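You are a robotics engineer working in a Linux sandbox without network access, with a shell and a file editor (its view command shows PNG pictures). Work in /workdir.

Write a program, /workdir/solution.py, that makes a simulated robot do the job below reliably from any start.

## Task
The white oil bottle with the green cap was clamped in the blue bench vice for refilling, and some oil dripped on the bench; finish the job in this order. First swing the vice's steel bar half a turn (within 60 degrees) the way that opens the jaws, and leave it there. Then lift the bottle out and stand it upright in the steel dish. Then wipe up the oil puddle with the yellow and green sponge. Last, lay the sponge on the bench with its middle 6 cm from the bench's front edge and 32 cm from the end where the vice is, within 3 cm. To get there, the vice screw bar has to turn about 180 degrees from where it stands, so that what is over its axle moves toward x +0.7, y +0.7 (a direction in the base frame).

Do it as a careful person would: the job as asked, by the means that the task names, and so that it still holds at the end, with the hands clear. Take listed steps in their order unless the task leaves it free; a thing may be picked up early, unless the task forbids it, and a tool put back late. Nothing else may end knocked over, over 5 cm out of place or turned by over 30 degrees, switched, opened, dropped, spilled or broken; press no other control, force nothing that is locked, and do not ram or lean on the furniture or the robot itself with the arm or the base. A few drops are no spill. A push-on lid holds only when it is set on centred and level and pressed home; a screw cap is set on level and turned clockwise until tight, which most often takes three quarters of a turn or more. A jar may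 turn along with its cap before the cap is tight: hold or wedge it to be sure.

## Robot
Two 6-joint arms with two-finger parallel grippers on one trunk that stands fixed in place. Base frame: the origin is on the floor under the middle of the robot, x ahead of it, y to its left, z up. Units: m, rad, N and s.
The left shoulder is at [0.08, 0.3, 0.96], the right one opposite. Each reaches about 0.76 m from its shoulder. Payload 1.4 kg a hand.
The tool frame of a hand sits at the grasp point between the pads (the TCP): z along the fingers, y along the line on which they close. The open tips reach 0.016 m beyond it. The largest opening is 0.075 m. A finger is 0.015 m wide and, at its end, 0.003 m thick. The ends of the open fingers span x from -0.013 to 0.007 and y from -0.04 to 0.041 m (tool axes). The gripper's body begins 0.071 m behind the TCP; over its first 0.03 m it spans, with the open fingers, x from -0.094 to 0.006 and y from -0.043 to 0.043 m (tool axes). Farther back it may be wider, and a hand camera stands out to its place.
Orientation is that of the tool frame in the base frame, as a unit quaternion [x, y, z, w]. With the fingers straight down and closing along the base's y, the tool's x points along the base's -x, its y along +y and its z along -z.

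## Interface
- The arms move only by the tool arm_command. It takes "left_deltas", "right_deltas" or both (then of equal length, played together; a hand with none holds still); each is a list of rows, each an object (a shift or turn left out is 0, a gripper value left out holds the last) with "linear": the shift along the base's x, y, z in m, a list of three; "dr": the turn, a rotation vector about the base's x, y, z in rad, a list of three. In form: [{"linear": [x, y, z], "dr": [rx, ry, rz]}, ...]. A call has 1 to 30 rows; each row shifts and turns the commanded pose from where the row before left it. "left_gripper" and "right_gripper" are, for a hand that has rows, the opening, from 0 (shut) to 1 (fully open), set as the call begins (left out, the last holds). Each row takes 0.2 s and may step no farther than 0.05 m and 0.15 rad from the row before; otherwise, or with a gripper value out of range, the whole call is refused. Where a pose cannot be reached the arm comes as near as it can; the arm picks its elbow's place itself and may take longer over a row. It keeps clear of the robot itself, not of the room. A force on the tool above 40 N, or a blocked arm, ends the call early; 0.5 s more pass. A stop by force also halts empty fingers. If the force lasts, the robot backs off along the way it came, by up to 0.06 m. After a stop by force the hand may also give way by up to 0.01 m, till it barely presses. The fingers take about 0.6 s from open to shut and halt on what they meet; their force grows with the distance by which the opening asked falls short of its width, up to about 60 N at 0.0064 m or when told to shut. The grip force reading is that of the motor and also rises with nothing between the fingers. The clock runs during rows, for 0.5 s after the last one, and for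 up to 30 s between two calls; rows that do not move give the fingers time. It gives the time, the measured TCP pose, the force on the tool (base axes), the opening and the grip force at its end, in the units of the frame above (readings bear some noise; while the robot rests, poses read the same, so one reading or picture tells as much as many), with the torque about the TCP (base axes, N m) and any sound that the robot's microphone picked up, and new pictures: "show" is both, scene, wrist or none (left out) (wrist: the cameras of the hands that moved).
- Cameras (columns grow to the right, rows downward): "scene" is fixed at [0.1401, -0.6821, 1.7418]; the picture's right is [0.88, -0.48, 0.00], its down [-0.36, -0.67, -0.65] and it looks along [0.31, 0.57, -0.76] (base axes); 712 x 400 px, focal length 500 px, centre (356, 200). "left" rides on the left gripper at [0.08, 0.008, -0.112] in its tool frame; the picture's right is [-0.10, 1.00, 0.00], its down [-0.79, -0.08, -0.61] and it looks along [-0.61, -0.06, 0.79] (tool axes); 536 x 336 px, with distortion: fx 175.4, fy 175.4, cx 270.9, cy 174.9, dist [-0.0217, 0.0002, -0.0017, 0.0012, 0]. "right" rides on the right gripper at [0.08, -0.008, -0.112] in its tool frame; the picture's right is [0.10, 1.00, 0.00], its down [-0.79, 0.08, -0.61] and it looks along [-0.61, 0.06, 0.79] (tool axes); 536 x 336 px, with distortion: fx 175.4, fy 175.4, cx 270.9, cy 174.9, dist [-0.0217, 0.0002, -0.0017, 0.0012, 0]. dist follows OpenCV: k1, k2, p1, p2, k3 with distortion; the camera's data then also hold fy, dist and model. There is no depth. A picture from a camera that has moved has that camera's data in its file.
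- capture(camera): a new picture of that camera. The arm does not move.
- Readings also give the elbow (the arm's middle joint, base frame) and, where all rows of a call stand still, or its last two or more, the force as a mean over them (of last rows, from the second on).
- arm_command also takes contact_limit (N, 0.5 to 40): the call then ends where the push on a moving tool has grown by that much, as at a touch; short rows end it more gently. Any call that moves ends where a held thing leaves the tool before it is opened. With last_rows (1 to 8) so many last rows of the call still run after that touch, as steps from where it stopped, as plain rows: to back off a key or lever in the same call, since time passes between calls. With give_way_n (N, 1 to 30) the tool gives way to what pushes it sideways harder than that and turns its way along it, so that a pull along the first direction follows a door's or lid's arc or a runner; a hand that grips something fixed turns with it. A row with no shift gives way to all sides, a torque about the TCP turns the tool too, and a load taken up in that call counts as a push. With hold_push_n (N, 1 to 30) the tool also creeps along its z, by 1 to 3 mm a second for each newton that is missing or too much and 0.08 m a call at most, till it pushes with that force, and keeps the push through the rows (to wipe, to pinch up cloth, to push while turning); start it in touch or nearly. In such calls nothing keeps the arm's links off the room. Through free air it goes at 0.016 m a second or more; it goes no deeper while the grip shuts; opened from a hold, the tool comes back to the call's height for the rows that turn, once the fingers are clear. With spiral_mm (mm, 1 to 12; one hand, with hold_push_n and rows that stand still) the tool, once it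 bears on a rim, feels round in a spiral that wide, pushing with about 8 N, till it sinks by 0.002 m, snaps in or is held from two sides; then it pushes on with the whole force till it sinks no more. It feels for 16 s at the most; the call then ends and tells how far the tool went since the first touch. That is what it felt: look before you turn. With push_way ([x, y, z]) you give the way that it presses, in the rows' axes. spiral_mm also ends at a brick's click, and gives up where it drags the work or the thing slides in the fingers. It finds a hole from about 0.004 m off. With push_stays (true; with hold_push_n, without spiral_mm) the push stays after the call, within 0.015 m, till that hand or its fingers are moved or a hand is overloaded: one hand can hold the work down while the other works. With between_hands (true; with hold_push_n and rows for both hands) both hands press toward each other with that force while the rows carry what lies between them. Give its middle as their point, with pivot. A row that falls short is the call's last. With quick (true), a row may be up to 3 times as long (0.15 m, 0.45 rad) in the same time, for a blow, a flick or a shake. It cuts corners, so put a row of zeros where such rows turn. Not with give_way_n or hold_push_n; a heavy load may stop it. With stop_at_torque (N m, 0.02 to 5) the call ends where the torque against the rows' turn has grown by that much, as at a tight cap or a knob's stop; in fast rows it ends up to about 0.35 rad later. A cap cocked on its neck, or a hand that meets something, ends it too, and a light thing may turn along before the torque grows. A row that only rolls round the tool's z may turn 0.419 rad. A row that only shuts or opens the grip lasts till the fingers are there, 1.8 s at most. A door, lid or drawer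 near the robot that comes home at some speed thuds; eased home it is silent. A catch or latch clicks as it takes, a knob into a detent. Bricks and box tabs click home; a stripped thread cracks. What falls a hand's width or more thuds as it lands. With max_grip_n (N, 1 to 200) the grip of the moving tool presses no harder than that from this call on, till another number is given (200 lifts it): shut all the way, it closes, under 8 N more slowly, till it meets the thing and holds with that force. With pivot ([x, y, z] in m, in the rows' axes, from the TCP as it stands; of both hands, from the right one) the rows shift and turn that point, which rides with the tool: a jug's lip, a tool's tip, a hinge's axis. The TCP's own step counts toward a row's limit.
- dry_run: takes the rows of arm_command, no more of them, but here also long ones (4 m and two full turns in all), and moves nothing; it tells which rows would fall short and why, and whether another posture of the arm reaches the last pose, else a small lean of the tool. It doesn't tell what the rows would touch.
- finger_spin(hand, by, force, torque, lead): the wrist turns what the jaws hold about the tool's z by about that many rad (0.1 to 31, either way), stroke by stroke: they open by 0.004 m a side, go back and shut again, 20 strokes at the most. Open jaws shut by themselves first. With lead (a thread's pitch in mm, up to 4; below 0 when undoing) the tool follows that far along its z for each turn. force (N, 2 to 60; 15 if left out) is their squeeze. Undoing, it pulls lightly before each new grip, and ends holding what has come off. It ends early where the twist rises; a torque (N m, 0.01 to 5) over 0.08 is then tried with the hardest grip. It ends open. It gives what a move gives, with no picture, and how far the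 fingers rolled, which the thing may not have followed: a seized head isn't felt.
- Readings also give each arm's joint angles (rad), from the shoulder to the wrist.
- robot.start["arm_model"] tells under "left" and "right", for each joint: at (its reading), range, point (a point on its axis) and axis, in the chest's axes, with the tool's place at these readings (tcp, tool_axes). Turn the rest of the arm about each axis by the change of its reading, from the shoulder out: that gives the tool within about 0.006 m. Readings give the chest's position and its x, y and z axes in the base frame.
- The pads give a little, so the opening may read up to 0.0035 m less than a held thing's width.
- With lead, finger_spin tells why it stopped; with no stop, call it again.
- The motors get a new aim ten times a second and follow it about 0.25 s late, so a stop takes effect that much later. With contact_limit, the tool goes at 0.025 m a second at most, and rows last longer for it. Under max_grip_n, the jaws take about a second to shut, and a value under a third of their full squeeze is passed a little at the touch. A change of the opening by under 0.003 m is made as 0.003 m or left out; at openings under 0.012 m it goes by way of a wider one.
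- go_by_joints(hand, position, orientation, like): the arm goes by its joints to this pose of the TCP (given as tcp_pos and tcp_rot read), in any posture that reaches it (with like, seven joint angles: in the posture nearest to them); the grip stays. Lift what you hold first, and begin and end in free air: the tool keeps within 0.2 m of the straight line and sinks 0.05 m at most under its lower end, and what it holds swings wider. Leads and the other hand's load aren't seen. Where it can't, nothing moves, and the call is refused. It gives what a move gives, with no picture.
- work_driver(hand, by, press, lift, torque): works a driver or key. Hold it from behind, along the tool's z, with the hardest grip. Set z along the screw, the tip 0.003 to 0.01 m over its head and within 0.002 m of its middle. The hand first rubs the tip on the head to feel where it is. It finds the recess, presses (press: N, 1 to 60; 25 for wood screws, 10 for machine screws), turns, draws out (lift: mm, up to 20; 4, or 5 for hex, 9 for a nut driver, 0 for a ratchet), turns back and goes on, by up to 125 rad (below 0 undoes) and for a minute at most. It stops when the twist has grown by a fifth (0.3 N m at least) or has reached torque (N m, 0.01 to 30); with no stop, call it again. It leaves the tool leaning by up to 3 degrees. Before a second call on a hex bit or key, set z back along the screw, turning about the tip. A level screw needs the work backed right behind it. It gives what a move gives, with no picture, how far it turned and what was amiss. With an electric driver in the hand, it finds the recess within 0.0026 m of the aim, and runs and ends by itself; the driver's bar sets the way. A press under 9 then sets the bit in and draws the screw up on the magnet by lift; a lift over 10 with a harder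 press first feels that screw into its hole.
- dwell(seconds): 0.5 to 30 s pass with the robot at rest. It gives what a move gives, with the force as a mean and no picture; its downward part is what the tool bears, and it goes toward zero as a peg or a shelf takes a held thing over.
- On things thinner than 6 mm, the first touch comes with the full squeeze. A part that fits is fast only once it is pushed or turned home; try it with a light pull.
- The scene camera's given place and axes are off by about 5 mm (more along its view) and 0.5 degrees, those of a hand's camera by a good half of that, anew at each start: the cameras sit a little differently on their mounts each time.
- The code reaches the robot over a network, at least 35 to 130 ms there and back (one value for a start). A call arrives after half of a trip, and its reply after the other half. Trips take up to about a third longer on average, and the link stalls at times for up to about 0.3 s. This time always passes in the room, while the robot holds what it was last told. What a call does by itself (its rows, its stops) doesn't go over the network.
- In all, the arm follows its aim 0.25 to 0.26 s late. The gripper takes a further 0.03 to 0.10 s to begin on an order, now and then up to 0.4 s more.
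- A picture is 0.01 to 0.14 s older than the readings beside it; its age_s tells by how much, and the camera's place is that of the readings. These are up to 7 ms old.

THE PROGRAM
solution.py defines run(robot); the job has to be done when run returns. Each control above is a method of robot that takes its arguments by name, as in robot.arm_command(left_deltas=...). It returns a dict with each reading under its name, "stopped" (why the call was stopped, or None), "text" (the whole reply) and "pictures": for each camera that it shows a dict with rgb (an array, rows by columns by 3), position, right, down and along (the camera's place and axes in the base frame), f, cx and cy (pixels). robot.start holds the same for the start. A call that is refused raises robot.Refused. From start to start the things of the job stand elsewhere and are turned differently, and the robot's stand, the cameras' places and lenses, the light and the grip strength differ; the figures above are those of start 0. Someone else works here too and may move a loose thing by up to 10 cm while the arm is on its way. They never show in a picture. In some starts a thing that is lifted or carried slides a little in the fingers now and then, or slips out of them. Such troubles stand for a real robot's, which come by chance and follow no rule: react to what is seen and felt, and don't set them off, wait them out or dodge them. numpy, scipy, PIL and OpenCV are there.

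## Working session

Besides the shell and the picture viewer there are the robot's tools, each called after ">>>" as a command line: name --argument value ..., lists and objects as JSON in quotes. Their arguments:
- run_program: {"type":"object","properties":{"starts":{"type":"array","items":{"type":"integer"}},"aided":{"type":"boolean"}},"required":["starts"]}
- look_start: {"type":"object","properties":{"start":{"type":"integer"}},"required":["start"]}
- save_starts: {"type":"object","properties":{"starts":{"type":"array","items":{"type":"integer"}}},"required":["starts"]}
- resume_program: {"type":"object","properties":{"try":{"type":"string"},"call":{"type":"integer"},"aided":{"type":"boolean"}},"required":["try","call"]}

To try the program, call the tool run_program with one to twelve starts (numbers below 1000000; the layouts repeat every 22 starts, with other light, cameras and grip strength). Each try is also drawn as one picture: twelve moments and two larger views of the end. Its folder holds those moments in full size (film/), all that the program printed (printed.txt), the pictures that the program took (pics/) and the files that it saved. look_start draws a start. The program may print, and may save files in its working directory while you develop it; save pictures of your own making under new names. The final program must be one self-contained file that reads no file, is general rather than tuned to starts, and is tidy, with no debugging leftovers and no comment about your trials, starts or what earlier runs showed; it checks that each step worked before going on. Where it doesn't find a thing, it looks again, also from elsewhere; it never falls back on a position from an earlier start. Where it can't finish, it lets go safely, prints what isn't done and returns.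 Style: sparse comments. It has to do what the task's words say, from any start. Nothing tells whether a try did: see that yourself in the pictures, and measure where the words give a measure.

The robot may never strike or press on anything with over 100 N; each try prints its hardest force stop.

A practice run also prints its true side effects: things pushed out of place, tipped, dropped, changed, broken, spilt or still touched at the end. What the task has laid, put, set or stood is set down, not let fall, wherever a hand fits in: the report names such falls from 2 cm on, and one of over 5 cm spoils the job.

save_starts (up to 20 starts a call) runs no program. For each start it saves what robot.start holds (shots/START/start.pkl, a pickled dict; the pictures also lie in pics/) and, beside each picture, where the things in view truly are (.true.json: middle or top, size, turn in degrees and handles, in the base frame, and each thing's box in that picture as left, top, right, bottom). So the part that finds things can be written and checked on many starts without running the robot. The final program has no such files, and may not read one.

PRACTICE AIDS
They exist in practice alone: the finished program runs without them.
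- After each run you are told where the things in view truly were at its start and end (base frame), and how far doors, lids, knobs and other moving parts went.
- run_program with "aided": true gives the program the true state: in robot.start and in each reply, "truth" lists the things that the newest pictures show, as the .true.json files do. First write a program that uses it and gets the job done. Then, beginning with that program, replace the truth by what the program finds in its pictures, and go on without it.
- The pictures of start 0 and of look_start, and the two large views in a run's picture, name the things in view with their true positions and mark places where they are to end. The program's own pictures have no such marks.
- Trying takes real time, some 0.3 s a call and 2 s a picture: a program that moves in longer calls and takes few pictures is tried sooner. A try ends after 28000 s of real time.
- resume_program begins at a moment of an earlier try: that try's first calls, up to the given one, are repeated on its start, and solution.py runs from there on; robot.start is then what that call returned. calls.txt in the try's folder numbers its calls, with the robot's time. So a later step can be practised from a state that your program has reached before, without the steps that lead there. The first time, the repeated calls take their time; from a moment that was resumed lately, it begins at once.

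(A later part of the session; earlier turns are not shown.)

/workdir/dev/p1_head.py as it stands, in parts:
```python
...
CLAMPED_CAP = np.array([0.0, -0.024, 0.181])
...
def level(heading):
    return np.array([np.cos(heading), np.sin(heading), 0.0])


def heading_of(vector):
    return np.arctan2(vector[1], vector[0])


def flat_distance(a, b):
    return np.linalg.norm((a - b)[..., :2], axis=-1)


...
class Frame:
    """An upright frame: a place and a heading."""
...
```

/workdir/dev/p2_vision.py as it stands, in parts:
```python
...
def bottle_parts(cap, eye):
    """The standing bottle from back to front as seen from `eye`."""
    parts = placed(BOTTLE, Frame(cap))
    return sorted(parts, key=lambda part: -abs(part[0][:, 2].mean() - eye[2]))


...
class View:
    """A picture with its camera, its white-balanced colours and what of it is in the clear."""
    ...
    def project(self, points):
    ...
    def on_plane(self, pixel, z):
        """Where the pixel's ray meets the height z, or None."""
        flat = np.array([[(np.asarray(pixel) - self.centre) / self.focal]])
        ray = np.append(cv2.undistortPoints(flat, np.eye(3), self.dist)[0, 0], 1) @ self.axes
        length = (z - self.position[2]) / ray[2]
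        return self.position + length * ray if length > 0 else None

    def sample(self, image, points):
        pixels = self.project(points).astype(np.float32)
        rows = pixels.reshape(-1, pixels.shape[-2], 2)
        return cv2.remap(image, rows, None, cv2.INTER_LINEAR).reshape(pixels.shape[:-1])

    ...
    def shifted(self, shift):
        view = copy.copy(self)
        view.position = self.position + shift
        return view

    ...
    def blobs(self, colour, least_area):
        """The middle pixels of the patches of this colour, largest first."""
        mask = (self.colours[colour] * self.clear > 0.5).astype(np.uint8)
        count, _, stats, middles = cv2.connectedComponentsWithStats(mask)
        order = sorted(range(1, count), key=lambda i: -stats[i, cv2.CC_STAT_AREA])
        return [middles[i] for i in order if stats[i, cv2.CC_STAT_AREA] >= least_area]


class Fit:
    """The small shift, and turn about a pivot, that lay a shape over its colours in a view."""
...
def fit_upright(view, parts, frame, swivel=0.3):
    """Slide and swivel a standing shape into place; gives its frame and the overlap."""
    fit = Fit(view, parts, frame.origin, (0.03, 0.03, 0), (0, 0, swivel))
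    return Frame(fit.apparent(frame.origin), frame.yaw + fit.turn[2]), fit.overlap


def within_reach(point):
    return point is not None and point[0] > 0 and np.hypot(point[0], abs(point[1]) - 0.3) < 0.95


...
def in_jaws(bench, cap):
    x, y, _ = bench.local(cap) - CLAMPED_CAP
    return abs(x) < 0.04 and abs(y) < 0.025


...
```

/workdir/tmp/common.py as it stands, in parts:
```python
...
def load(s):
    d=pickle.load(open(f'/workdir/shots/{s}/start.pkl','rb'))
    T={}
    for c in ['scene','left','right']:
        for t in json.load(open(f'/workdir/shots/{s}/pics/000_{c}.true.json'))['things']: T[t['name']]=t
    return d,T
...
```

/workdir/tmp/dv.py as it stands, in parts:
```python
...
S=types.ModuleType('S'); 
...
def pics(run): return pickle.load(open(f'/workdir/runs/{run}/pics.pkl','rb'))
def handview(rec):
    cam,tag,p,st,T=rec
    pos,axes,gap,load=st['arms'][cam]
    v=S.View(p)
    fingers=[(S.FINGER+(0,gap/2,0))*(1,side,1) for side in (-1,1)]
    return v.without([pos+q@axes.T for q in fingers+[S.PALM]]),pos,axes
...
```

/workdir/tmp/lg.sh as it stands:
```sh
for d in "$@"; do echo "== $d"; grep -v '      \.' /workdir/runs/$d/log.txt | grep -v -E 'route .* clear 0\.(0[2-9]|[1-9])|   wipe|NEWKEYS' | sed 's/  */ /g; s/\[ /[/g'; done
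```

>>> run_program --starts '[48,52,56,53]' --aided true

```text
start 48: the program ran to its end; ended at 182 s after 123 calls; force stops 0; side effects: none; picture: runs/015_start48/film.png
truly, at the start (base frame, m): vice screw bar middle [0.622, 0.043, 0.926], turned to 2880.0 degrees (shut 0.0, open 200.0); silicone oil bottle middle [0.693, -0.021, 1.004], turned -135.0 degrees; steel parts dish middle [0.622, -0.368, 0.901], turned -135.0 degrees; sponge middle [0.452, -0.39, 0.896]; side bench top top [0.402, -0.783, 0.88], turned -135.0 degrees; ink pad middle [0.3, -0.583, 0.888], turned -135.0 degrees; battery charger middle [0.544, -0.573, 0.904], turned -135.0 degrees; spare battery pack middle [0.559, -0.587, 0.927], turned -135.0 degrees; rubber stamp middle [0.191, -0.672, 0.919], turned -135.0 degrees; left side bench drawer middle [0.658, -0.414, 0.741], slid to 0.0 (shut 0.0, open 0.385); vice jaw middle [0.675, -0.01, 0.95], slid to 0.048 (shut 0.0, open 0.08)
truly, at the end (base frame, m): vice screw bar middle [0.62, 0.044, 0.926], turned to 3046.1 degrees (shut 0.0, open 200.0); silicone oil bottle middle [0.628, -0.364, 0.955], turned -166.0 degrees; steel parts dish middle [0.622, -0.368, 0.901], turned -135.0 degrees; sponge middle [0.601, -0.221, 0.896]; side bench top top [0.402, -0.783, 0.88], turned -135.0 degrees; ink pad middle [0.3, -0.583, 0.888], turned -135.0 degrees; lid middle [0.628, -0.364, 1.012], turned -166.0 degrees; battery charger middle [0.544, -0.573, 0.904], turned -135.0 degrees; spare battery pack middle [0.559, -0.587, 0.927], turned -135.0 degrees; rubber stamp middle [0.191, -0.672, 0.919], turned -135.0 degrees; parts scale tare button middle [0.325, -0.756, 0.899], slid to -0.0 (shut 0.0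, open 0.002)
truly, parts that move: vice screw bar turns from 0 (shut) to 200 (open) degrees: 2880 at the start, 2880 to 3046.1 on the way, 3046.1 at the end; left side bench drawer slides from 0 (shut) to 385 (open) mm: 0 at the start, 0 to 0 on the way, 0 at the end; vice jaw slides from 0 (shut) to 80 (open) mm: 48 at the start, 48 to 50.8 on the way, 50.8 at the end; second right small parts cabinet drawer slides from 0 (shut) to 125 (open) mm: 0 at the start, 0 to 0 on the way, 0 at the end; top right small parts cabinet drawer slides from 0 (shut) to 125 (open) mm: 0 at the start, 0 to 0 on the way, 0 at the end; third right small parts cabinet drawer slides from 0 (shut) to 125 (open) mm: 0 at the start, 0 to 0 on the way, 0 at the end; second third small parts cabinet drawer slides from 0 (shut) to 125 (open) mm: 0 at the start, 0 to 0 on the way, 0 at the end; bottom right small parts cabinet drawer slides from 0 (shut) to 125 (open) mm: 0 at the start, 0 to 0 on the way, 0 at the end

start 52: the program ran to its end; ended at 221 s after 149 calls; force stops 0; side effects: sponge was laid on the spill, not wiped over it; picture: runs/015_start52/film.png
truly, at the start (base frame, m): vice screw bar middle [0.587, 0.078, 0.926], turned to 2880.0 degrees (shut 0.0, open 200.0); silicone oil bottle middle [0.658, 0.014, 1.004], turned -135.0 degrees; steel parts dish middle [0.598, -0.344, 0.901], turned -139.0 degrees; sponge middle [0.481, -0.269, 0.896]; side bench top top [0.366, -0.748, 0.88], turned -135.0 degrees; ink pad middle [0.265, -0.548, 0.888], turned -135.0 degrees; battery charger middle [0.509, -0.537, 0.904], turned -135.0 degrees; spare battery pack middle [0.523, -0.552, 0.927], turned -135.0 degrees; left side bench drawer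 middle [0.623, -0.379, 0.741], slid to 0.0 (shut 0.0, open 0.385); rubber stamp middle [0.156, -0.636, 0.919], turned -135.0 degrees; vice jaw middle [0.64, 0.025, 0.95], slid to 0.048 (shut 0.0, open 0.08); lid middle [0.658, 0.014, 1.061], turned -135.0 degrees
truly, at the end (base frame, m): vice screw bar middle [0.585, 0.08, 0.926], turned to 3044.7 degrees (shut 0.0, open 200.0); silicone oil bottle middle [0.606, -0.342, 0.955], turned -168.0 degrees; steel parts dish middle [0.598, -0.344, 0.901], turned -139.0 degrees; sponge middle [0.481, -0.269, 0.896]; side bench top top [0.366, -0.748, 0.88], turned -135.0 degrees; ink pad middle [0.265, -0.548, 0.888], turned -135.0 degrees; lid middle [0.606, -0.342, 1.012], turned -168.0 degrees; battery charger middle [0.509, -0.537, 0.904], turned -135.0 degrees; spare battery pack middle [0.523, -0.552, 0.927], turned -135.0 degrees; rubber stamp middle [0.156, -0.636, 0.919], turned -135.0 degrees; parts scale tare button middle [0.289, -0.721, 0.899], slid to -0.0 (shut 0.0, open 0.002); parts scale middle [0.389, -0.742, 0.889], turned -135.0 degrees
truly, parts that move: vice screw bar turns from 0 (shut) to 200 (open) degrees: 2880 at the start, 2880 to 3044.7 on the way, 3044.7 at the end; left side bench drawer slides from 0 (shut) to 385 (open) mm: 0 at the start, 0 to 0 on the way, 0 at the end; vice jaw slides from 0 (shut) to 80 (open) mm: 48 at the start, 48 to 50.7 on the way, 50.7 at the end; second right small parts cabinet drawer slides from 0 (shut) to 125 (open) mm: 0 at the start, 0 to 0 on the way, 0 at the end; top right small parts cabinet drawer slides from 0 (shut) to 125 (open) mm: 0 at the start, 0 to 0 on the way, 0 at the end; third right small parts cabinet drawer slides from 0 (shut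) to 125 (open) mm: 0 at the start, 0 to 0 on the way, 0 at the end; second third small parts cabinet drawer slides from 0 (shut) to 125 (open) mm: 0 at the start, 0 to 0 on the way, 0 at the end; top third small parts cabinet drawer slides from 0 (shut) to 125 (open) mm: 0 at the start, 0 to 0 on the way, 0 at the end
Stopped: the bottle does not stand in the dish. Not done: standing the bottle in the dish, wiping up the oil, laying the sponge down.

start 56: the program ran to its end; ended at 181 s after 127 calls; force stops 0; side effects: none; picture: runs/015_start56/film.png
truly, at the start (base frame, m): vice screw bar middle [0.587, 0.007, 0.926], turned to 2880.0 degrees (shut 0.0, open 200.0); silicone oil bottle middle [0.658, -0.057, 1.004], turned -135.0 degrees; steel parts dish middle [0.587, -0.403, 0.901], turned -135.0 degrees; sponge middle [0.445, -0.356, 0.896]; side bench top top [0.366, -0.819, 0.88], turned -135.0 degrees; ink pad middle [0.265, -0.619, 0.888], turned -135.0 degrees; battery charger middle [0.509, -0.608, 0.904], turned -135.0 degrees; left side bench drawer middle [0.623, -0.449, 0.741], slid to 0.0 (shut 0.0, open 0.385); spare battery pack middle [0.523, -0.622, 0.927], turned -135.0 degrees; vice jaw middle [0.64, -0.046, 0.95], slid to 0.048 (shut 0.0, open 0.08); rubber stamp middle [0.156, -0.707, 0.919], turned -135.0 degrees
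truly, at the end (base frame, m): vice screw bar middle [0.585, 0.009, 0.926], turned to 3050.4 degrees (shut 0.0, open 200.0); silicone oil bottle middle [0.588, -0.403, 0.955], turned -168.0 degrees; steel parts dish middle [0.587, -0.403, 0.901], turned -135.0 degrees; sponge middle [0.577, -0.253, 0.896]; side bench top top [0.366, -0.819, 0.88], turned -135.0 degrees; lid middle [0.588, -0.403, 1.012], turned -168.0 degrees; ink pad middle [0.265, -0.619, 0.888], turned -135.0 degrees; battery charger middle [0.509, -0.608, 0.904], turned -135.0 degrees; spare battery pack middle [0.523, -0.622, 0.927], turned -135.0 degrees; rubber stamp middle [0.156, -0.707, 0.919], turned -135.0 degrees
truly, parts that move: vice screw bar turns from 0 (shut) to 200 (open) degrees: 2880 at the start, 2880 to 3050.4 on the way, 3050.4 at the end; left side bench drawer slides from 0 (shut) to 385 (open) mm: 0 at the start, 0 to 0 on the way, 0 at the end; vice jaw slides from 0 (shut) to 80 (open) mm: 48 at the start, 48 to 50.8 on the way, 50.8 at the end; second right small parts cabinet drawer slides from 0 (shut) to 125 (open) mm: 0 at the start, 0 to 0 on the way, 0 at the end; top right small parts cabinet drawer slides from 0 (shut) to 125 (open) mm: 0 at the start, 0 to 0 on the way, 0 at the end; third right small parts cabinet drawer slides from 0 (shut) to 125 (open) mm: 0 at the start, 0 to 0 on the way, 0 at the end; second third small parts cabinet drawer slides from 0 (shut) to 125 (open) mm: 0 at the start, 0 to 0 on the way, 0 at the end; bottom right small parts cabinet drawer slides from 0 (shut) to 125 (open) mm: 0 at the start, 0 to 0 on the way, 0 at the end

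start 53: the program ran to its end; ended at 205 s after 128 calls; force stops 0; side effects: none; picture: runs/015_start53/film.png
truly, at the start (base frame, m): vice screw bar middle [0.587, 0.078, 0.926], turned to 2880.0 degrees (shut 0.0, open 200.0); silicone oil bottle middle [0.658, 0.014, 1.004], turned -135.0 degrees; steel parts dish middle [0.583, -0.346, 0.901], turned 50.0 degrees; sponge middle [0.468, -0.256, 0.896]; side bench top top [0.366, -0.748, 0.88], turned -135.0 degrees; ink pad middle [0.265, -0.548, 0.888], turned -135.0 degrees; battery charger middle [0.509, -0.537, 0.904], turned -135.0 degrees; spare battery pack middle [0.523, -0.552, 0.927], turned -135.0 degrees; left side bench drawer middle [0.623, -0.379, 0.741], slid to 0.0 (shut 0.0, open 0.385); rubber stamp middle [0.156, -0.636, 0.919], turned -135.0 degrees; vice jaw middle [0.64, 0.025, 0.95], slid to 0.048 (shut 0.0, open 0.08); lid middle [0.658, 0.014, 1.061], turned -135.0 degrees
truly, at the end (base frame, m): vice screw bar middle [0.585, 0.08, 0.926], turned to 3046.0 degrees (shut 0.0, open 200.0); silicone oil bottle middle [0.583, -0.338, 0.955], turned -167.0 degrees; steel parts dish middle [0.583, -0.347, 0.901], turned 50.0 degrees; sponge middle [0.574, -0.192, 0.896]; side bench top top [0.366, -0.748, 0.88], turned -135.0 degrees; lid middle [0.583, -0.338, 1.012], turned -167.0 degrees; ink pad middle [0.265, -0.548, 0.888], turned -135.0 degrees; battery charger middle [0.509, -0.537, 0.904], turned -135.0 degrees; spare battery pack middle [0.523, -0.552, 0.927], turned -135.0 degrees; rubber stamp middle [0.156, -0.636, 0.919], turned -135.0 degrees; parts scale tare button middle [0.289, -0.721, 0.899], slid to -0.0 (shut 0.0, open 0.002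); parts scale middle [0.389, -0.742, 0.889], turned -135.0 degrees
truly, parts that move: vice screw bar turns from 0 (shut) to 200 (open) degrees: 2880 at the start, 2880 to 3046 on the way, 3046 at the end; left side bench drawer slides from 0 (shut) to 385 (open) mm: 0 at the start, 0 to 0 on the way, 0 at the end; vice jaw slides from 0 (shut) to 80 (open) mm: 48 at the start, 48 to 50.8 on the way, 50.8 at the end; second right small parts cabinet drawer slides from 0 (shut) to 125 (open) mm: 0 at the start, 0 to 0 on the way, 0 at the end; top right small parts cabinet drawer slides from 0 (shut) to 125 (open) mm: 0 at the start, 0 to 0 on the way, 0 at the end; third right small parts cabinet drawer slides from 0 (shut) to 125 (open) mm: 0 at the start, 0 to 0 on the way, 0 at the end; second third small parts cabinet drawer slides from 0 (shut) to 125 (open) mm: 0 at the start, 0 to 0 on the way, 0 at the end; bottom right small parts cabinet drawer slides from 0 (shut) to 125 (open) mm: 0 at the start, 0 to 0 on the way, 0 at the end
```

```bash
cd /workdir && sh tmp/lg.sh 015_start52 015_start48 | cut -c1-220
```

```text
== 015_start52
[5 11] survey [0.69 -0.012 0.88 ] -134.857 front -0.004 dish [0.617 -0.353 0.88 ] sponge [0.497 -0.278 0.88 ]
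[5 11] bar plan left 0 30
[7 15] vice fit [-25.2 1.5 21.2] [-0.1 -3.4 -1.7] 0.887 0.718 score 0.894
[7 15] bar angle 177.000 end -0.125 hub err [-8.3 -2.8 21.2] TRUE 0.000
[20 32] pushed 177.000 252.000 256.077 back -0.001 lead [-16.3 -1.8 -15. ]
[23 37] vice fit [1.6 -2.8 -0.3] [-0.1 -4.3 -1.4] 0.907 0.782 score 0.779
[23 37] bar angle 70.500 end -0.125 hub err [-5.7 -6.6 20.8] TRUE 70.200
[23 37] turned 73.500
[39 56] pushed 70.500 177.000 178.474 back -0.001 lead [-6.3 7.1 -27. ]
[42 61] vice fit [-2.1 3.6 -0.7] [0.4 -4.5 -2.2] 0.904 0.888 score 0.951
[42 61] bar angle 163.500 end -0.125 hub err [-6.9 -4.1 20.2] TRUE 164.700
[42 61] turned 166.500
[44 65] dish [0.617 -0.353 0.88 ] err [-6.8 -6.4 20.2]
[45 65] find_bottle [0.671 0.012 1.061] 0.674
[45 65] bottle [0.671 0.012 1.061] err [-10.2 -1.9 20.2] 0
[48 72] cap fit [21.7 4.2 -26. ] [-0.3 2.4 1.3] 0.811 1.000 err [11.5 2.3 2.1]
[48 72] bottle plan right 14.000 0.552 strain 0
[51 74] cap fit [0.608 0.424 -0.704] [0.2 3.6 -0.1] 0.865 1.000 err [12.1 2.7 1.4]
[51 74] bottle plan right 14.000 0.544 strain 0
[57 82] gripped 0.022 31.200 [-0.2 -0.2 -3.8]
[58 84] lift [-2.3 -3.6 -2.4] lead [-0.6 -0.3 20.3] 0.866 0.022 [0.652 0.013 1.004]
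[59 86] lift [-14.3 -15.3 40.5] lead [-2.5 -1.3 25.8] 0.852 0.022 [0.641 0.002 1.047]
[60 88] lift [-29.8 -28.8 76.3] lead [-1.9 -1.8 18.5] 0.883 0.022 [0.627 -0.011 1.083]
[61 89] lift [-38.8 -38.2 91.2] lead [-2. -2.7 19.3] 0.888 0.022 [0.618 -0.02 1.098]
[63 95] over dish 0.022 30.200 [0.617 -0.353 0.88 ] [0.598 -0.344 0.901] [0.599 -0.343 1.017] 1
[71 103] touch -0.006 [-0.001 -0.002 -0.013]
[76 112] find_bottle None 0.550
[79 117] find_bottle None 0.550
[82 125] find_bottle [0.467 -0.259 0.999] 0.885
[82 125] bottle [0.467 -0.259 0.999] err [-142.1 90.3 -11.6] 0
[83 125] dish [0.617 -0.353 0.88 ] err [15.6 -1.8 1.4]
[86 130] cap fit [-23.7 -7.7 -6. ] [0.9 17.4 -0.5] 0.526 1.000 err [-165.8 82.5 -9.5]
[91 136] find_bottle None 0.550
[94 141] find_bottle [0.374 -0.282 0.999] 0.573
[94 141] bottle [0.374 -0.282 0.999] err [-235.5 67. -11.6] 0
[95 141] dish [0.617 -0.353 0.88 ] err [15.6 -1.8 1.4]
[98 145] cap fit [2.1 -11.7 0.2] [-1.6 11.5 4.9] 0.496 1.000 err [-233.3 55.3 -3.4]
[103 152] find_bottle None 0.550
[106 157] find_bottle None 0.550
[109 164] find_bottle [0.468 -0.259 0.999] 0.890
[109 164] bottle [0.468 -0.259 0.999] err [-141.6 89.8 -11.6] 0
[110 164] dish [0.617 -0.353 0.88 ] err [15.6 -1.8 1.4]
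[113 169] cap fit [-25.6 -6.3 -7.2] [1.1 16.8 -0.9] 0.523 1.000 err [-167.2 83.5 -10.7]
[118 176] find_bottle None 0.550
[121 181] find_bottle [0.373 -0.281 0.999] 0.570
[121 181] bottle [0.373 -0.281 0.999] err [-236.2 67.9 -11.6] 0
[122 181] dish [0.617 -0.353 0.88 ] err [15.6 -1.8 1.4]
[125 185] cap fit [5.8 -11.3 1.3] [-1.5 12.3 4.8] 0.491 1.000 err [-230.4 56.6 -2.3]
[130 192] find_bottle None 0.550
[133 197] find_bottle None 0.550
[136 204] find_bottle [0.466 -0.257 0.999] 0.891
[136 204] bottle [0.466 -0.257 0.999] err [-143.2 91.5 -11.6] 0
[137 204] dish [0.617 -0.353 0.88 ] err [15.6 -1.8 1.4]
[140 209] cap fit [-23.6 -9.3 -6.2] [0.6 16.7 -0. ] 0.524 1.000 err [-166.8 82.2 -9.8]
[145 216] find_bottle None 0.550
[148 221] find_bottle [0.374 -0.282 0.999] 0.566
[148 221] bottle [0.374 -0.282 0.999] err [-235.3 66.8 -11.6] 0
[149 221] dish [0.617 -0.353 0.88 ] err [15.6 -1.8 1.4]
[149 221] FAILED the bottle does not stand in the dish
== 015_start48
[5 11] survey [0.715 -0.044 0.88 ] -135.253 front -0.008 dish [0.632 -0.367 0.88 ] sponge [0.46 -0.39 0.88]
[5 11] bar plan left 0 30
[7 16] vice fit [-12.7 -6.7 17.3] [-2.1 -2.8 0.6] 0.889 0.748 score 0.872
[7 16] bar angle 177.000 end -0.125 hub err [-4.9 -7.6 17.3] TRUE 0.000
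[19 31] pushed 177.000 252.000 257.226 back -0.001 lead [-15.2 1.4 -17.3]
[22 36] vice fit [1.5 -2.3 -0.2] [-2. -3.6 1.3] 0.914 0.810 score 0.843
[22 36] bar angle 70.500 end -0.125 hub err [-2.4 -9.9 17.2] TRUE 70.400
[22 36] turned 73.500
[38 57] pushed 70.500 177.000 177.973 back -0.001 lead [-5.9 9.4 -30.3]
[41 61] vice fit [-2.6 3.8 -0.5] [-1.8 -3.7 0.4] 0.918 0.908 score 0.964
[41 61] bar angle 165.000 end -0.125 hub err [-4. -7.1 16.7] TRUE 166.100
[41 61] turned 168.000
[43 66] dish [0.632 -0.367 0.88 ] err [-4.2 -4.6 16.7]
[44 66] find_bottle [0.698 -0.019 1.061] 0.887
[44 66] bottle [0.698 -0.019 1.061] err [-6.4 -5.4 16.7] 0
[47 73] cap fit [20.6 8.1 -24.5] [-0. 4.4 -0.6] 0.806 1.000 err [14.2 2.7 0.2]
[47 73] bottle plan right 8.000 0.077 strain 0
[49 74] cap fit [-2.5 -1.4 -4.7] [0.008 1.907 -0.213] 0.890 1.000 err [11.7 1.3 -4.5]
[49 74] bottle plan right 10.000 0.101 strain 0
[53 81] gripped 0.022 31.700 [0.1 0.7 -4.9]
[54 82] lift [-2.6 -3.5 0.4] lead [2.1 -0.2 20.1] 0.853 0.022 [0.687 -0.024 1.009]
[55 84] lift [-9.5 -11.9 39.9] lead [-1.4 -1.3 26.2] 0.829 0.022 [0.681 -0.03 1.047]
[56 86] lift [-24.1 -22.8 72.7] lead [-1.8 -2.8 22.5] 0.859 0.022 [0.667 -0.041 1.081]
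[57 88] lift [-38.2 -38.7 96. ] lead [-2.8 -3. 18.4] 0.923 0.022 [0.653 -0.056 1.104]
[59 94] over dish 0.022 31.600 [0.632 -0.367 0.88 ] [0.622 -0.368 0.901] [0.62 -0.362 1.017] 1
[68 103] touch -0.008 [-0.002 0.001 -0.014]
[73 112] find_bottle [0.635 -0.365 1.013] 0.827
[73 112] bottle [0.635 -0.365 1.013] err [11.7 0.9 -3.5] 0
[74 112] dish [0.632 -0.367 0.88 ] err [13.9 2.1 -4.5]
[75 112] oil view 504 504 942 43
[75 112] oil 504 [0.14 0.028 0. ] [0.227 0.109 0. ]
[76 112] sponge [0.46 -0.39 0.88] err [12.5 1.4 -4.5]
[76 112] sponge plan right 50.000 -19.245
[79 117] sponge fit [-8.4 -0.4 -1.7] [2.5 3. -1.4] 0.921 1.000 mount -1.500 err [4.1 1. -6.2]
[82 119] sponge fit [-1.6 -2.8 -0.9] [1.2 2.7 -1.2] 0.917 1.000 mount -1.500 err [2.4 -1.8 -7.1]
[86 121] sponge fit [0.376 0.429 -0.097] [1.6 2.6 -1.2] 0.915 1.000 mount -1.500 err [2.8 -1.4 -7.2]
[93 127] at sponge [-0.796 1.153 1.068] [0.452 -0.39 0.896]
[94 131] gripped 0.036 9.400
[110 160] oil view 0 0 1049 53
[110 160] oil left 0
[118 174] touch [1.819 0.352 0.694] [-0.009 0. -0.022]
[123 182] sponge [0.608 -0.221 0.88 ] err [2.2 -0.9 -7.2]
[123 182] laid [-4.7 -2.4 -0. ]
```

```bash
cd /workdir && cat tmp/dv.py tmp/mont.py tmp/common.py; python3 - <<'E'
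import pickle
P=pickle.load(open('runs/015_start52/pics.pkl','rb'))
for i,p in enumerate(P): print(i,p[0],p[1])
E
```

```text
import sys,pickle,numpy as np,cv2,types
sys.path.insert(0,'/workdir')
src=''.join(open('/workdir/dev/'+f).read() for f in ['p1_head.py','p2_vision.py','p3_arm.py','p4_job.py'])
S=types.ModuleType('S'); 
S.__dict__.update(note=lambda *a:None,trace=lambda *a:None,keep=lambda *a:None,truth=lambda *a:np.nan)
exec(compile(src,'S','exec'),S.__dict__)
np.set_printoptions(precision=3,suppress=True,linewidth=200)
def pics(run): return pickle.load(open(f'/workdir/runs/{run}/pics.pkl','rb'))
def handview(rec):
    cam,tag,p,st,T=rec
    pos,axes,gap,load=st['arms'][cam]
    v=S.View(p)
    fingers=[(S.FINGER+(0,gap/2,0))*(1,side,1) for side in (-1,1)]
    return v.without([pos+q@axes.T for q in fingers+[S.PALM]]),pos,axes
def draw(rec,view,parts,app=lambda x:x,k=3,im=None,col=None):
    if im is None: im=cv2.resize(rec[2]['rgb'][:,:,::-1],None,fx=k,fy=k,interpolation=cv2.INTER_CUBIC)
    for pts,c in parts:
        px=(view.project(app(pts))+0.5)*k-0.5
        cv2.polylines(im,[cv2.convexHull(np.round(px).astype(np.int32))],True,col or {'blue':(255,255,0),'green':(0,255,0),'yellow':(0,255,255),None:(0,0,255)}[c],1)
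    return im
import sys,pickle,numpy as np,cv2
d=sys.argv[1]; P=pickle.load(open(d+'/pics.pkl','rb'))
sel=[int(a) for a in sys.argv[2:]] or [i for i,p in enumerate(P) if p[0]!='scene']
ims=[]
for i in sel:
    cam,tag,p=P[i][:3]; im=p['rgb'][:,:,::-1].copy()
    if cam!='scene': im=im[::-1,::-1].copy()
    im=cv2.resize(im,(712,446),interpolation=cv2.INTER_CUBIC)
    cv2.putText(im,f'{i} {tag}',(5,25),0,0.7,(0,255,255),2); ims.append(im)
if len(ims)%2: ims.append(ims[0]*0)
cv2.imwrite('/workdir/tmp/v.png',np.vstack([np.hstack(ims[i:i+2]) for i in range(0,len(ims),2)]))
import pickle, json, numpy as np, cv2
def load(s):
    d=pickle.load(open(f'/workdir/shots/{s}/start.pkl','rb'))
    T={}
    for c in ['scene','left','right']:
        for t in json.load(open(f'/workdir/shots/{s}/pics/000_{c}.true.json'))['things']: T[t['name']]=t
    return d,T
def bench(T):
    b=T['vice screw bar']; v=-np.array(b['axis'],float); v/=np.linalg.norm(v)
    u=np.cross(v,[0,0,1.])
    c=np.array(b['centre'],float)
    o=c-0.13*u+0.12*v; o[2]=0.88
    return o,np.array([u,v,[0,0,1.]]).T
def proj(p,P):
    P=np.atleast_2d(P)-p['position']
    z=P@p['along']; x=P@p['right']/z; y=P@p['down']/z
    if 'dist' in p:
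        k1,k2,p1,p2,k3=p['dist']; r=x*x+y*y; s=1+k1*r+k2*r*r+k3*r**3
        x,y=x*s+2*p1*x*y+p2*(r+2*x*x), y*s+p1*(r+2*y*y)+2*p2*x*y
    return np.c_[p['cx']+p['f']*x,p['cy']+p.get('fy',p['f'])*y]
0 scene survey 5
1 left see_bar 7
2 left see_bar 23
3 left see_bar 42
4 scene views 44
5 scene views 45
6 right see_cap 48
7 right see_cap 51
8 scene stand_bottle 63
9 scene views 76
10 right views 78
11 right views 81
12 scene views 83
13 right see_cap 86
14 scene views 91
15 right views 93
16 scene views 95
17 right see_cap 98
18 scene views 103
19 right views 105
20 right views 108
21 scene views 110
22 right see_cap 113
23 scene views 118
24 right views 120
25 scene views 122
26 right see_cap 125
27 scene views 130
28 right views 132
29 right views 135
30 scene views 137
31 right see_cap 140
32 scene views 145
33 right views 147
34 scene views 149
```

```bash
cd /workdir && python3 tmp/mont.py runs/015_start52 5 9 10 11
```

```text
(no output)
```

View /workdir/tmp/v.png

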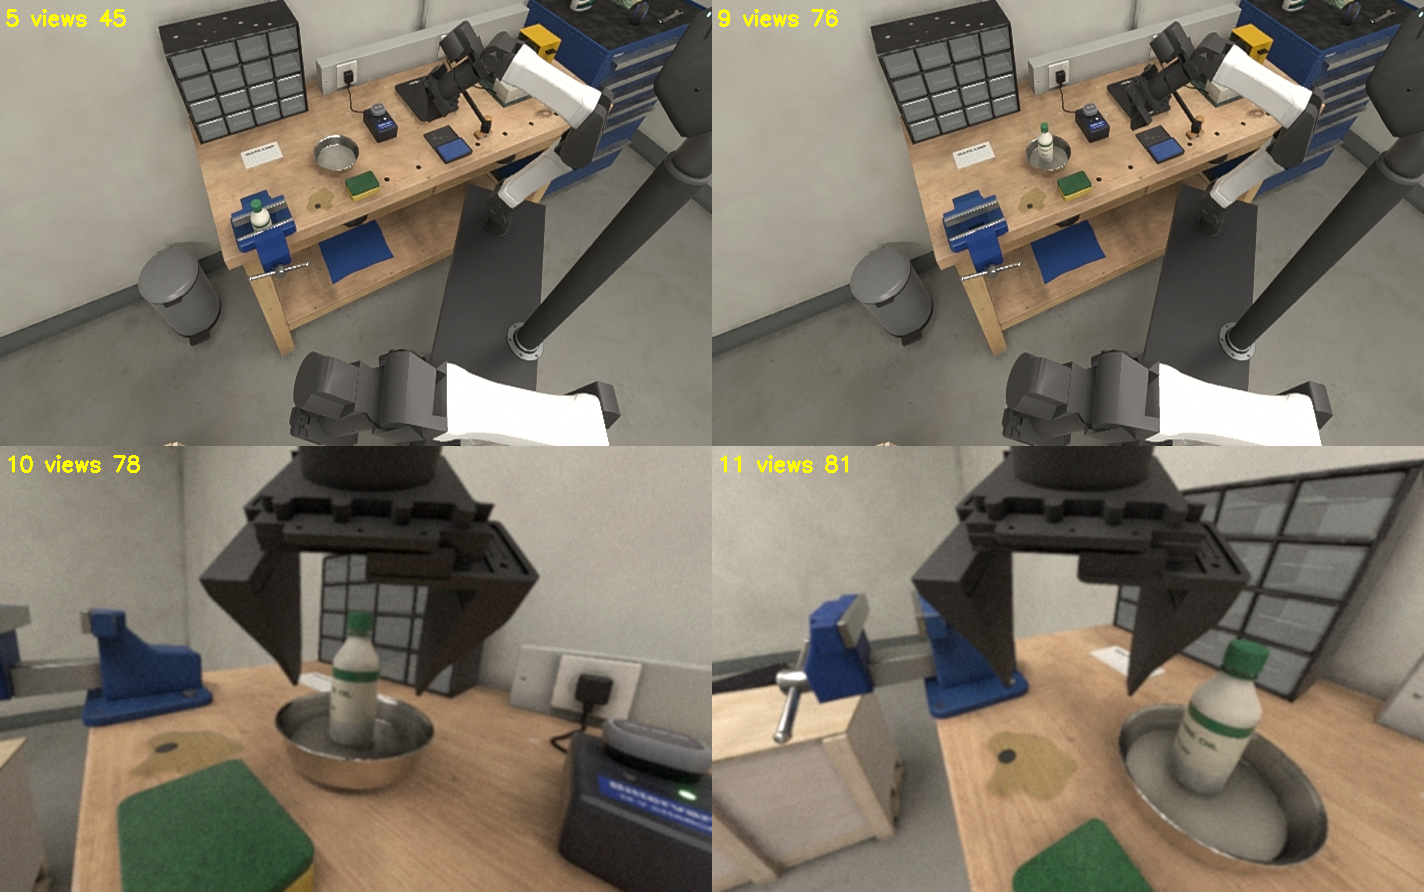

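```bash
cd /workdir/tmp && cat > t16.py <<'E'
from dv import *
def job_view(rec):
    cam,tag,p,st,T=rec
    J=st['job']; bench=S.Frame(*J['bench'])
    if cam=='scene': v=S.View(p)
    else:
        v,pos,axes=handview(rec); v=v.shifted(-J['offset'])
    return v,bench,J
if __name__=='__main__':
    P=pics('015_start52')
    ims=[]
    for i in (5,9,10,11,15):
        v,bench,J=job_view(P[i])
        print('--',i,P[i][1],J['dish'])
        for pixel in v.blobs('green',20)[:8]:
            for height in (S.CLAMPED_CAP[2],S.DISH_FLOOR+S.CAP_HEIGHT,S.CAP_HEIGHT):
                cap=v.on_plane(pixel,S.BENCH_Z+height)
                if cap is None: continue
                ch=S.CLAMPED_CAP[2] if S.in_jaws(bench,cap) else S.CAP_HEIGHT+(S.DISH_FLOOR if S.flat_distance(cap,J['dish'])<S.DISH_RADIUS else 0)
                if S.within_reach(cap) and np.isclose(ch,height):
                    fr,ov=S.fit_upright(v,S.bottle_parts(cap,v.position),S.Frame(cap))
                    print(pixel,height,cap,fr.origin,round(ov,3)); break
        if i in (5,9):
            c=v.project([J['cap']])[0].astype(int)
            w=np.s_[c[1]-20:c[1]+45,c[0]-25:c[0]+25]
            a=cv2.resize(P[i][2]['rgb'][w][:,:,::-1],None,fx=8,fy=8,interpolation=cv2.INTER_NEAREST)
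            g=cv2.resize((255*v.colours['green'][w]).astype(np.uint8),None,fx=8,fy=8,interpolation=cv2.INTER_NEAREST)
            ims+= [a,np.dstack([g]*3)]
    cv2.imwrite('v.png',np.hstack(ims))
E
python3 t16.py
```

```text
-- 5 views 45 [ 0.617 -0.353  0.88 ]
[361.647 163.976] 0.119 [ 0.469 -0.196  0.999] [ 0.485 -0.181  0.999] 0.38
[256.139 184.515] 0.181 [0.67  0.013 1.061] [0.671 0.012 1.061] 0.674
-- 9 views 76 [ 0.617 -0.353  0.88 ]
[361.609 163.932] 0.119 [ 0.469 -0.196  0.999] [ 0.482 -0.177  0.999] 0.392
[332.143 113.839] 0.133 [ 0.623 -0.352  1.013] [ 0.624 -0.353  1.013] 0.544
-- 10 views 78 [ 0.617 -0.353  0.88 ]
[377.281  41.371] 0.119 [ 0.402 -0.332  0.999] [ 0.377 -0.326  0.999] 0.511
[264.75  202.278] 0.119 [ 0.851 -0.363  0.999] [ 0.742 -0.361  0.999] 0.314
[20.211 79.54 ] 0.119 [ 0.408 -0.373  0.999] [ 0.409 -0.408  0.999] 0.0
[268.053 162.277] 0.119 [ 0.442 -0.342  0.999] [ 0.496 -0.371  0.999] 0.0
-- 11 views 81 [ 0.617 -0.353  0.88 ]
[256.844  19.458] 0.119 [ 0.474 -0.259  0.999] [ 0.467 -0.261  0.999] 0.889
[134.002 175.087] 0.133 [ 0.594 -0.342  1.013] [ 0.606 -0.347  1.013] 0.76
[153.795 124.33 ] 0.119 [ 0.541 -0.313  0.999] [ 0.556 -0.311  0.999] 0.108
-- 15 views 93 [ 0.617 -0.353  0.88 ]
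[253.353 129.729] 0.119 [ 0.37  -0.285  0.999] [ 0.373 -0.283  0.999] 0.578
[ 43.958 122.072] 0.119 [ 0.395 -0.418  0.999] [ 0.423 -0.44   0.999] 0.034
```

View /workdir/tmp/v.png

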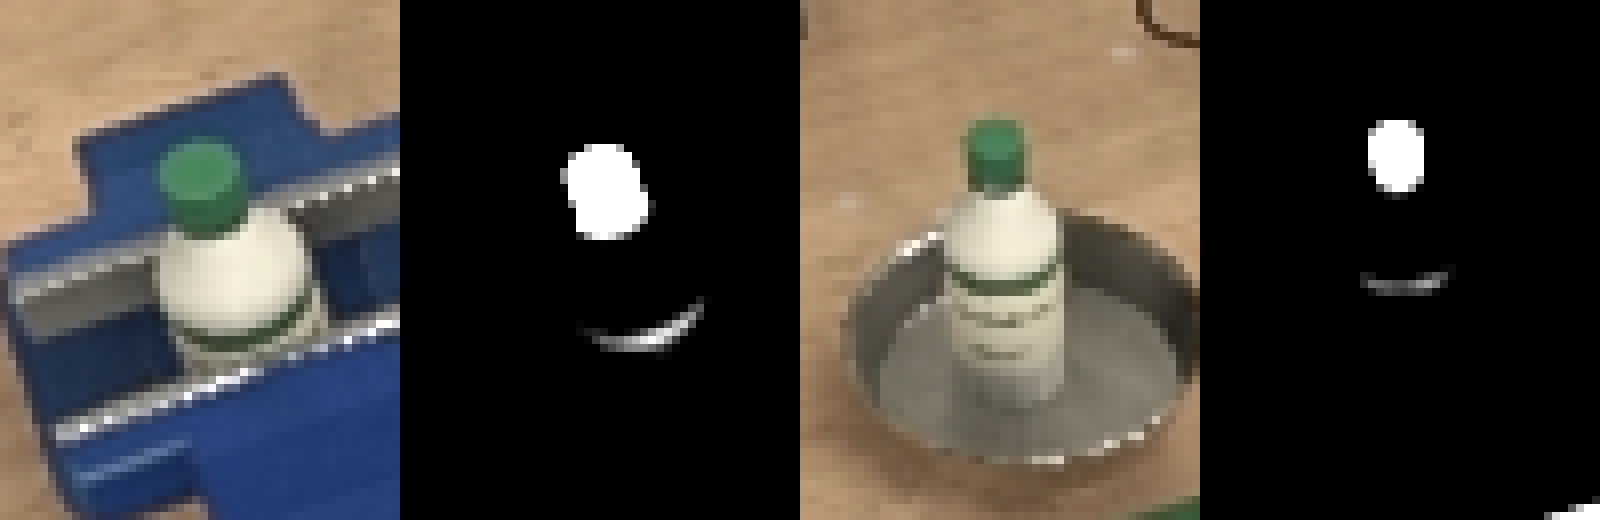

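```bash
cd /workdir && sh tmp/lg.sh 014_start53 015_start53 | cut -c1-200 | grep -E '==|cap fit|gripped|lift|SLIP|STOP|touch|over dish'; ls runs; grep -n "blobs(" dev/*.py
```

```text
== 014_start53
[48 72] cap fit [3.8 1.1 12. ] [-0.118 1.149 0.376] 0.832 1.000 err [4. 5.3 10.8]
[50 74] cap fit [-0.277 1.371 -0.491] [-0.021 1.691 -0.031] 0.870 1.000 err [3.7 6.7 10.3]
[55 82] gripped 0.022 30.900 [0.8 0.3 -2.4]
[56 83] lift [-1.3 -3.5 -1.1] lead [-2.7 -1.3 16. ] 0.958 0.022 [0.652 0.012 1.004]
[57 86] STOPPED stopped in row 8 (right hand): the held thing left the tool; the commanded pose is now the measured one
[57 86] SLIPPED [0.642 0.008 1.121] 0.000
[66 102] cap fit [3.5 -0.8 -5.5] [-0.3 3.2 -0.2] 0.847 1.000 err [7.2 5.7 12.8]
[68 103] cap fit [-3.8 0. -3.7] [-0.039 1.354 -0.061] 0.867 1.000 err [3.5 5.8 9.1]
[71 109] gripped 0.022 30.600 [-0.983 0.148 0.845]
[72 110] lift [-6.9 -7.4 2.5] lead [-3. -1.5 14.1] 0.935 0.022 [0.636 -0.004 1.004]
[73 113] lift [-23.6 -24.7 41.5] lead [-2.3 0.5 18.6] 0.972 0.022 [0.621 -0.02 1.043]
[74 114] lift [-38.9 -36.7 70.6] lead [-2.6 -1.8 16.9] 0.990 0.022 [0.606 -0.031 1.073]
[75 116] STOPPED stopped in row 5 (right hand): the held thing left the tool; the commanded pose is now the measured one
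[75 116] SLIPPED [0.596 -0.044 1.168] 0.000
[84 130] cap fit [118.2 43. 13.3] [-2.4 6.2 5.7] 0.000 1.000 err [79.9 -71.4 -100.7]
[93 143] cap fit [140.5 51.4 14.1] [-2.7 6.6 7.1] 0.000 1.000 err [99. -60.9 -99.8]
[102 156] cap fit [128.3 47.4 15.8] [-2.1 6.4 4.7] 0.000 1.000 err [88.4 -67.5 -98.1]
[111 169] cap fit [155.6 57.3 20.6] [-1.2 8.3 3. ] 0.000 1.000 err [117.7 -59.4 -93.3]
== 015_start53
[47 74] cap fit [4.9 2.5 16.7] [-0.3 2.5 0.3] 0.877 1.000 err [5.5 5.8 13.7]
[49 76] cap fit [-2.8 0.6 -3.6] [-0.104 0.981 0.274] 0.885 1.000 err [2.8 6.4 10.1]
[53 83] gripped 0.022 31.100 [-0.751 0.085 -1.597]
[54 84] lift [-0.4 -1. 6.1] lead [1.5 3.2 9.9] 1.141 0.022 [0.654 0.013 1.011]
[55 86] lift [1.8 0.3 44.8] lead [-0.4 2.9 11.1] 1.019 0.022 [0.658 0.016 1.05 ]
[56 88] lift [0.1 0.4 71.4] lead [-0.5 2.5 8.7] 0.902 0.022 [0.657 0.016 1.076]
[57 89] lift [-2.7 -1.8 70.1] lead [-4.4 -2.2 30.6] 0.880 0.022 [0.652 0.014 1.074]
[58 90] lift [-6.8 -4.9 91.5] lead [-4.1 -3.7 31.1] 0.855 0.022 [0.648 0.014 1.095]
[61 98] over dish 0.022 30.800 [0.584 -0.346 0.88 ] [0.583 -0.346 0.901] [0.577 -0.338 1.013] 2
[70 108] touch -0.005 [-0.003 -0.001 -0.017]
[94 142] gripped 0.036 9.200
[123 196] touch [2.8 -0.4 -2.5] [-0.011 -0.003 -0.026]
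002_start1
004_start0
005_start0
006_start0
007_start0
008_start0
008_start11
008_start19
008_start2
009_start19
010_start19
011_start1
011_start11
011_start19
011_start20
011_start21
011_start3
012_start21
013_start11
013_start15
013_start20
013_start21
014_start48
014_start49
014_start50
014_start51
014_start52
014_start53
014_start54
014_start56
015_start48
015_start52
015_start53
015_start56
dev/p2_vision.py:149:    def blobs(self, colour, least_area):
dev/p2_vision.py:264:    for pixel in view.blobs(BLUE, 60)[:8]:
dev/p2_vision.py:377:    for pixel in view.blobs(GREEN, 60)[:5]:
dev/p2_vision.py:402:    for pixel in view.blobs(GREEN, 20)[:8]:
```

```bash
cd /workdir/tmp && cat > t17.py <<'E'
from dv import *
from t16 import job_view
import glob,os
def feats(view,cap):
    toward=np.array([S.level(S.heading_of(view.position-cap)+a) for a in (-0.5,-0.25,0,0.25,0.5)])
    def ring(r,z): return cap+r*toward+z*S.UP
    top,sh=ring(0.012,0.002),ring(0.018,-0.028)
    L=lambda im,p: float(np.median(view.sample(im,p)))
    green=view.colours['green']
    capfit=S.Fit(view,S.bottle_parts(cap,view.position),cap,(0,0,0),(0,0,0)) if 0 else None
    return np.array([L(view.light,sh)-L(view.light,top), L(view.red-view.blue,sh), L(green,sh), L(view.clear,sh), L(green,top), L(view.light,sh)-min(L(view.light,ring(0.023,z)) for z in (-0.046,-0.05,-0.054))])
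rows=[]
for d in sorted(glob.glob('/workdir/runs/01[1345]*')):
    if not os.path.exists(d+'/pics.pkl'): continue
    P=pics(os.path.basename(d))
    for i,rec in enumerate(P):
        if rec[3]['job'] is None or rec[3]['job']['bench'] is None or rec[3]['job']['dish'] is None: continue
        if not rec[1].startswith(('views','survey')): continue
        v,bench,J=job_view(rec)
        T=rec[4].get('silicone oil bottle')
        for pixel in v.blobs('green',20)[:8]:
            for height in (S.CLAMPED_CAP[2],S.DISH_FLOOR+S.CAP_HEIGHT,S.CAP_HEIGHT):
                cap=v.on_plane(pixel,S.BENCH_Z+height)
                if cap is None: continue
                ch=S.CLAMPED_CAP[2] if S.in_jaws(bench,cap) else S.CAP_HEIGHT+(S.DISH_FLOOR if S.flat_distance(cap,J['dish'])<S.DISH_RADIUS else 0)
                if S.within_reach(cap) and np.isclose(ch,height):
                    fr,ov=S.fit_upright(v,S.bottle_parts(cap,v.position),S.Frame(cap))
                    true=S.flat_distance(fr.origin,np.array(T['centre']))<0.045 and T['centre'][2]>0.9
                    if ov>0.3 or true: rows.append((true,rec[0]=='scene',ov,feats(v,fr.origin),os.path.basename(d),i))
                    break
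for tr in (True,False):
    for sc in (True,False):
        R=[r for r in rows if r[0]==tr and r[1]==sc]
        if not R: continue
        F=np.array([np.r_[r[2],r[3]] for r in R])
        print('true',tr,'scene',sc,len(R)); print(np.percentile(F,[0,5,50,95,100],axis=0))
        if tr:
            for r in sorted(R,key=lambda r:r[2])[:5]: print('  ',round(r[2],2),r[3],r[4],r[5])
        else:
            for r in sorted(R,key=lambda r:-r[3][0])[:5]: print('  ',round(r[2],2),r[3],r[4],r[5])
E
time python3 t17.py
```

```text
true True scene True 186
[[ 0.125 -0.087  0.02   0.     1.     0.     0.535]
 [ 0.543  0.946  0.022  0.     1.     1.     0.756]
 [ 0.794  1.102  0.031  0.     1.     1.     1.114]
 [ 0.888  1.185  0.065  0.     1.     1.     1.294]
 [ 0.896  1.221  0.125  0.     1.     1.     1.333]]
   0.12 [-0.077  0.125  0.     1.     0.024  0.562] 013_start21 12
   0.13 [-0.087  0.101  0.     1.     0.     0.598] 013_start21 13
   0.13 [-0.059  0.117  0.     1.     0.046  0.585] 013_start21 17
   0.13 [-0.03   0.114  0.     1.     0.06   0.563] 013_start21 16
   0.14 [0.003 0.11  0.    1.    0.134 0.558] 013_start21 11
true True scene False 7
[[0.719 0.984 0.012 0.    1.    1.    0.991]
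 [0.722 0.989 0.016 0.    1.    1.    0.992]
 [0.758 1.011 0.03  0.    1.    1.    1.007]
 [0.823 1.079 0.039 0.    1.    1.    1.075]
 [0.844 1.087 0.041 0.    1.    1.    1.102]]
   0.72 [1.06  0.041 0.    1.    1.    1.005] 015_start53 12
   0.73 [1.002 0.024 0.    1.    1.    0.991] 011_start1 12
   0.75 [1.    0.024 0.    1.    1.    0.994] 015_start52 29
   0.76 [0.984 0.037 0.    1.    1.    1.011] 015_start52 20
   0.76 [1.012 0.033 0.    1.    1.    1.012] 015_start52 11
true False scene True 201
[[ 0.302 -0.256 -0.024  0.     1.     0.758 -0.825]
 [ 0.359 -0.139  0.488  0.     1.     1.    -0.719]
 [ 0.424  0.142  0.738  0.     1.     1.    -0.432]
 [ 0.469  0.671  0.808  0.     1.     1.     0.082]
 [ 0.566  1.808  0.872  1.     1.     1.     0.585]]
   0.38 [ 1.808  0.707  0.     1.     1.    -0.051] 013_start11 15
   0.33 [ 1.185  0.705  0.     1.     1.    -0.275] 014_start49 15
   0.37 [1.174 0.532 0.    1.    1.    0.077] 015_start48 16
   0.37 [1.14  0.683 0.    1.    1.    0.263] 015_start56 16
   0.35 [ 1.098  0.694  0.     1.     1.    -0.256] 014_start54 15
true False scene False 14
[[ 0.314  0.     0.     0.     0.     0.    -0.   ]
 [ 0.374  0.     0.     0.     0.     0.    -0.   ]
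 [ 0.551  0.297  0.189  0.     1.     1.     0.044]
 [ 0.889  0.844  0.754  0.     1.     1.     0.737]
 [ 0.889  1.02   0.757  0.     1.     1.     1.137]]
   0.31 [1.02  0.041 0.    1.    1.    0.081] 015_start52 10
   0.58 [0.75  0.336 0.    1.    1.    0.043] 015_start52 15
   0.57 [0.745 0.353 0.    1.    1.    0.051] 015_start52 33
   0.57 [0.745 0.339 0.    1.    1.    0.046] 015_start52 24
   0.42 [0.369 0.345 0.    1.    1.    0.522] 015_start52 19
real	0m21.010s
user	0m20.892s
sys	0m0.340s
```

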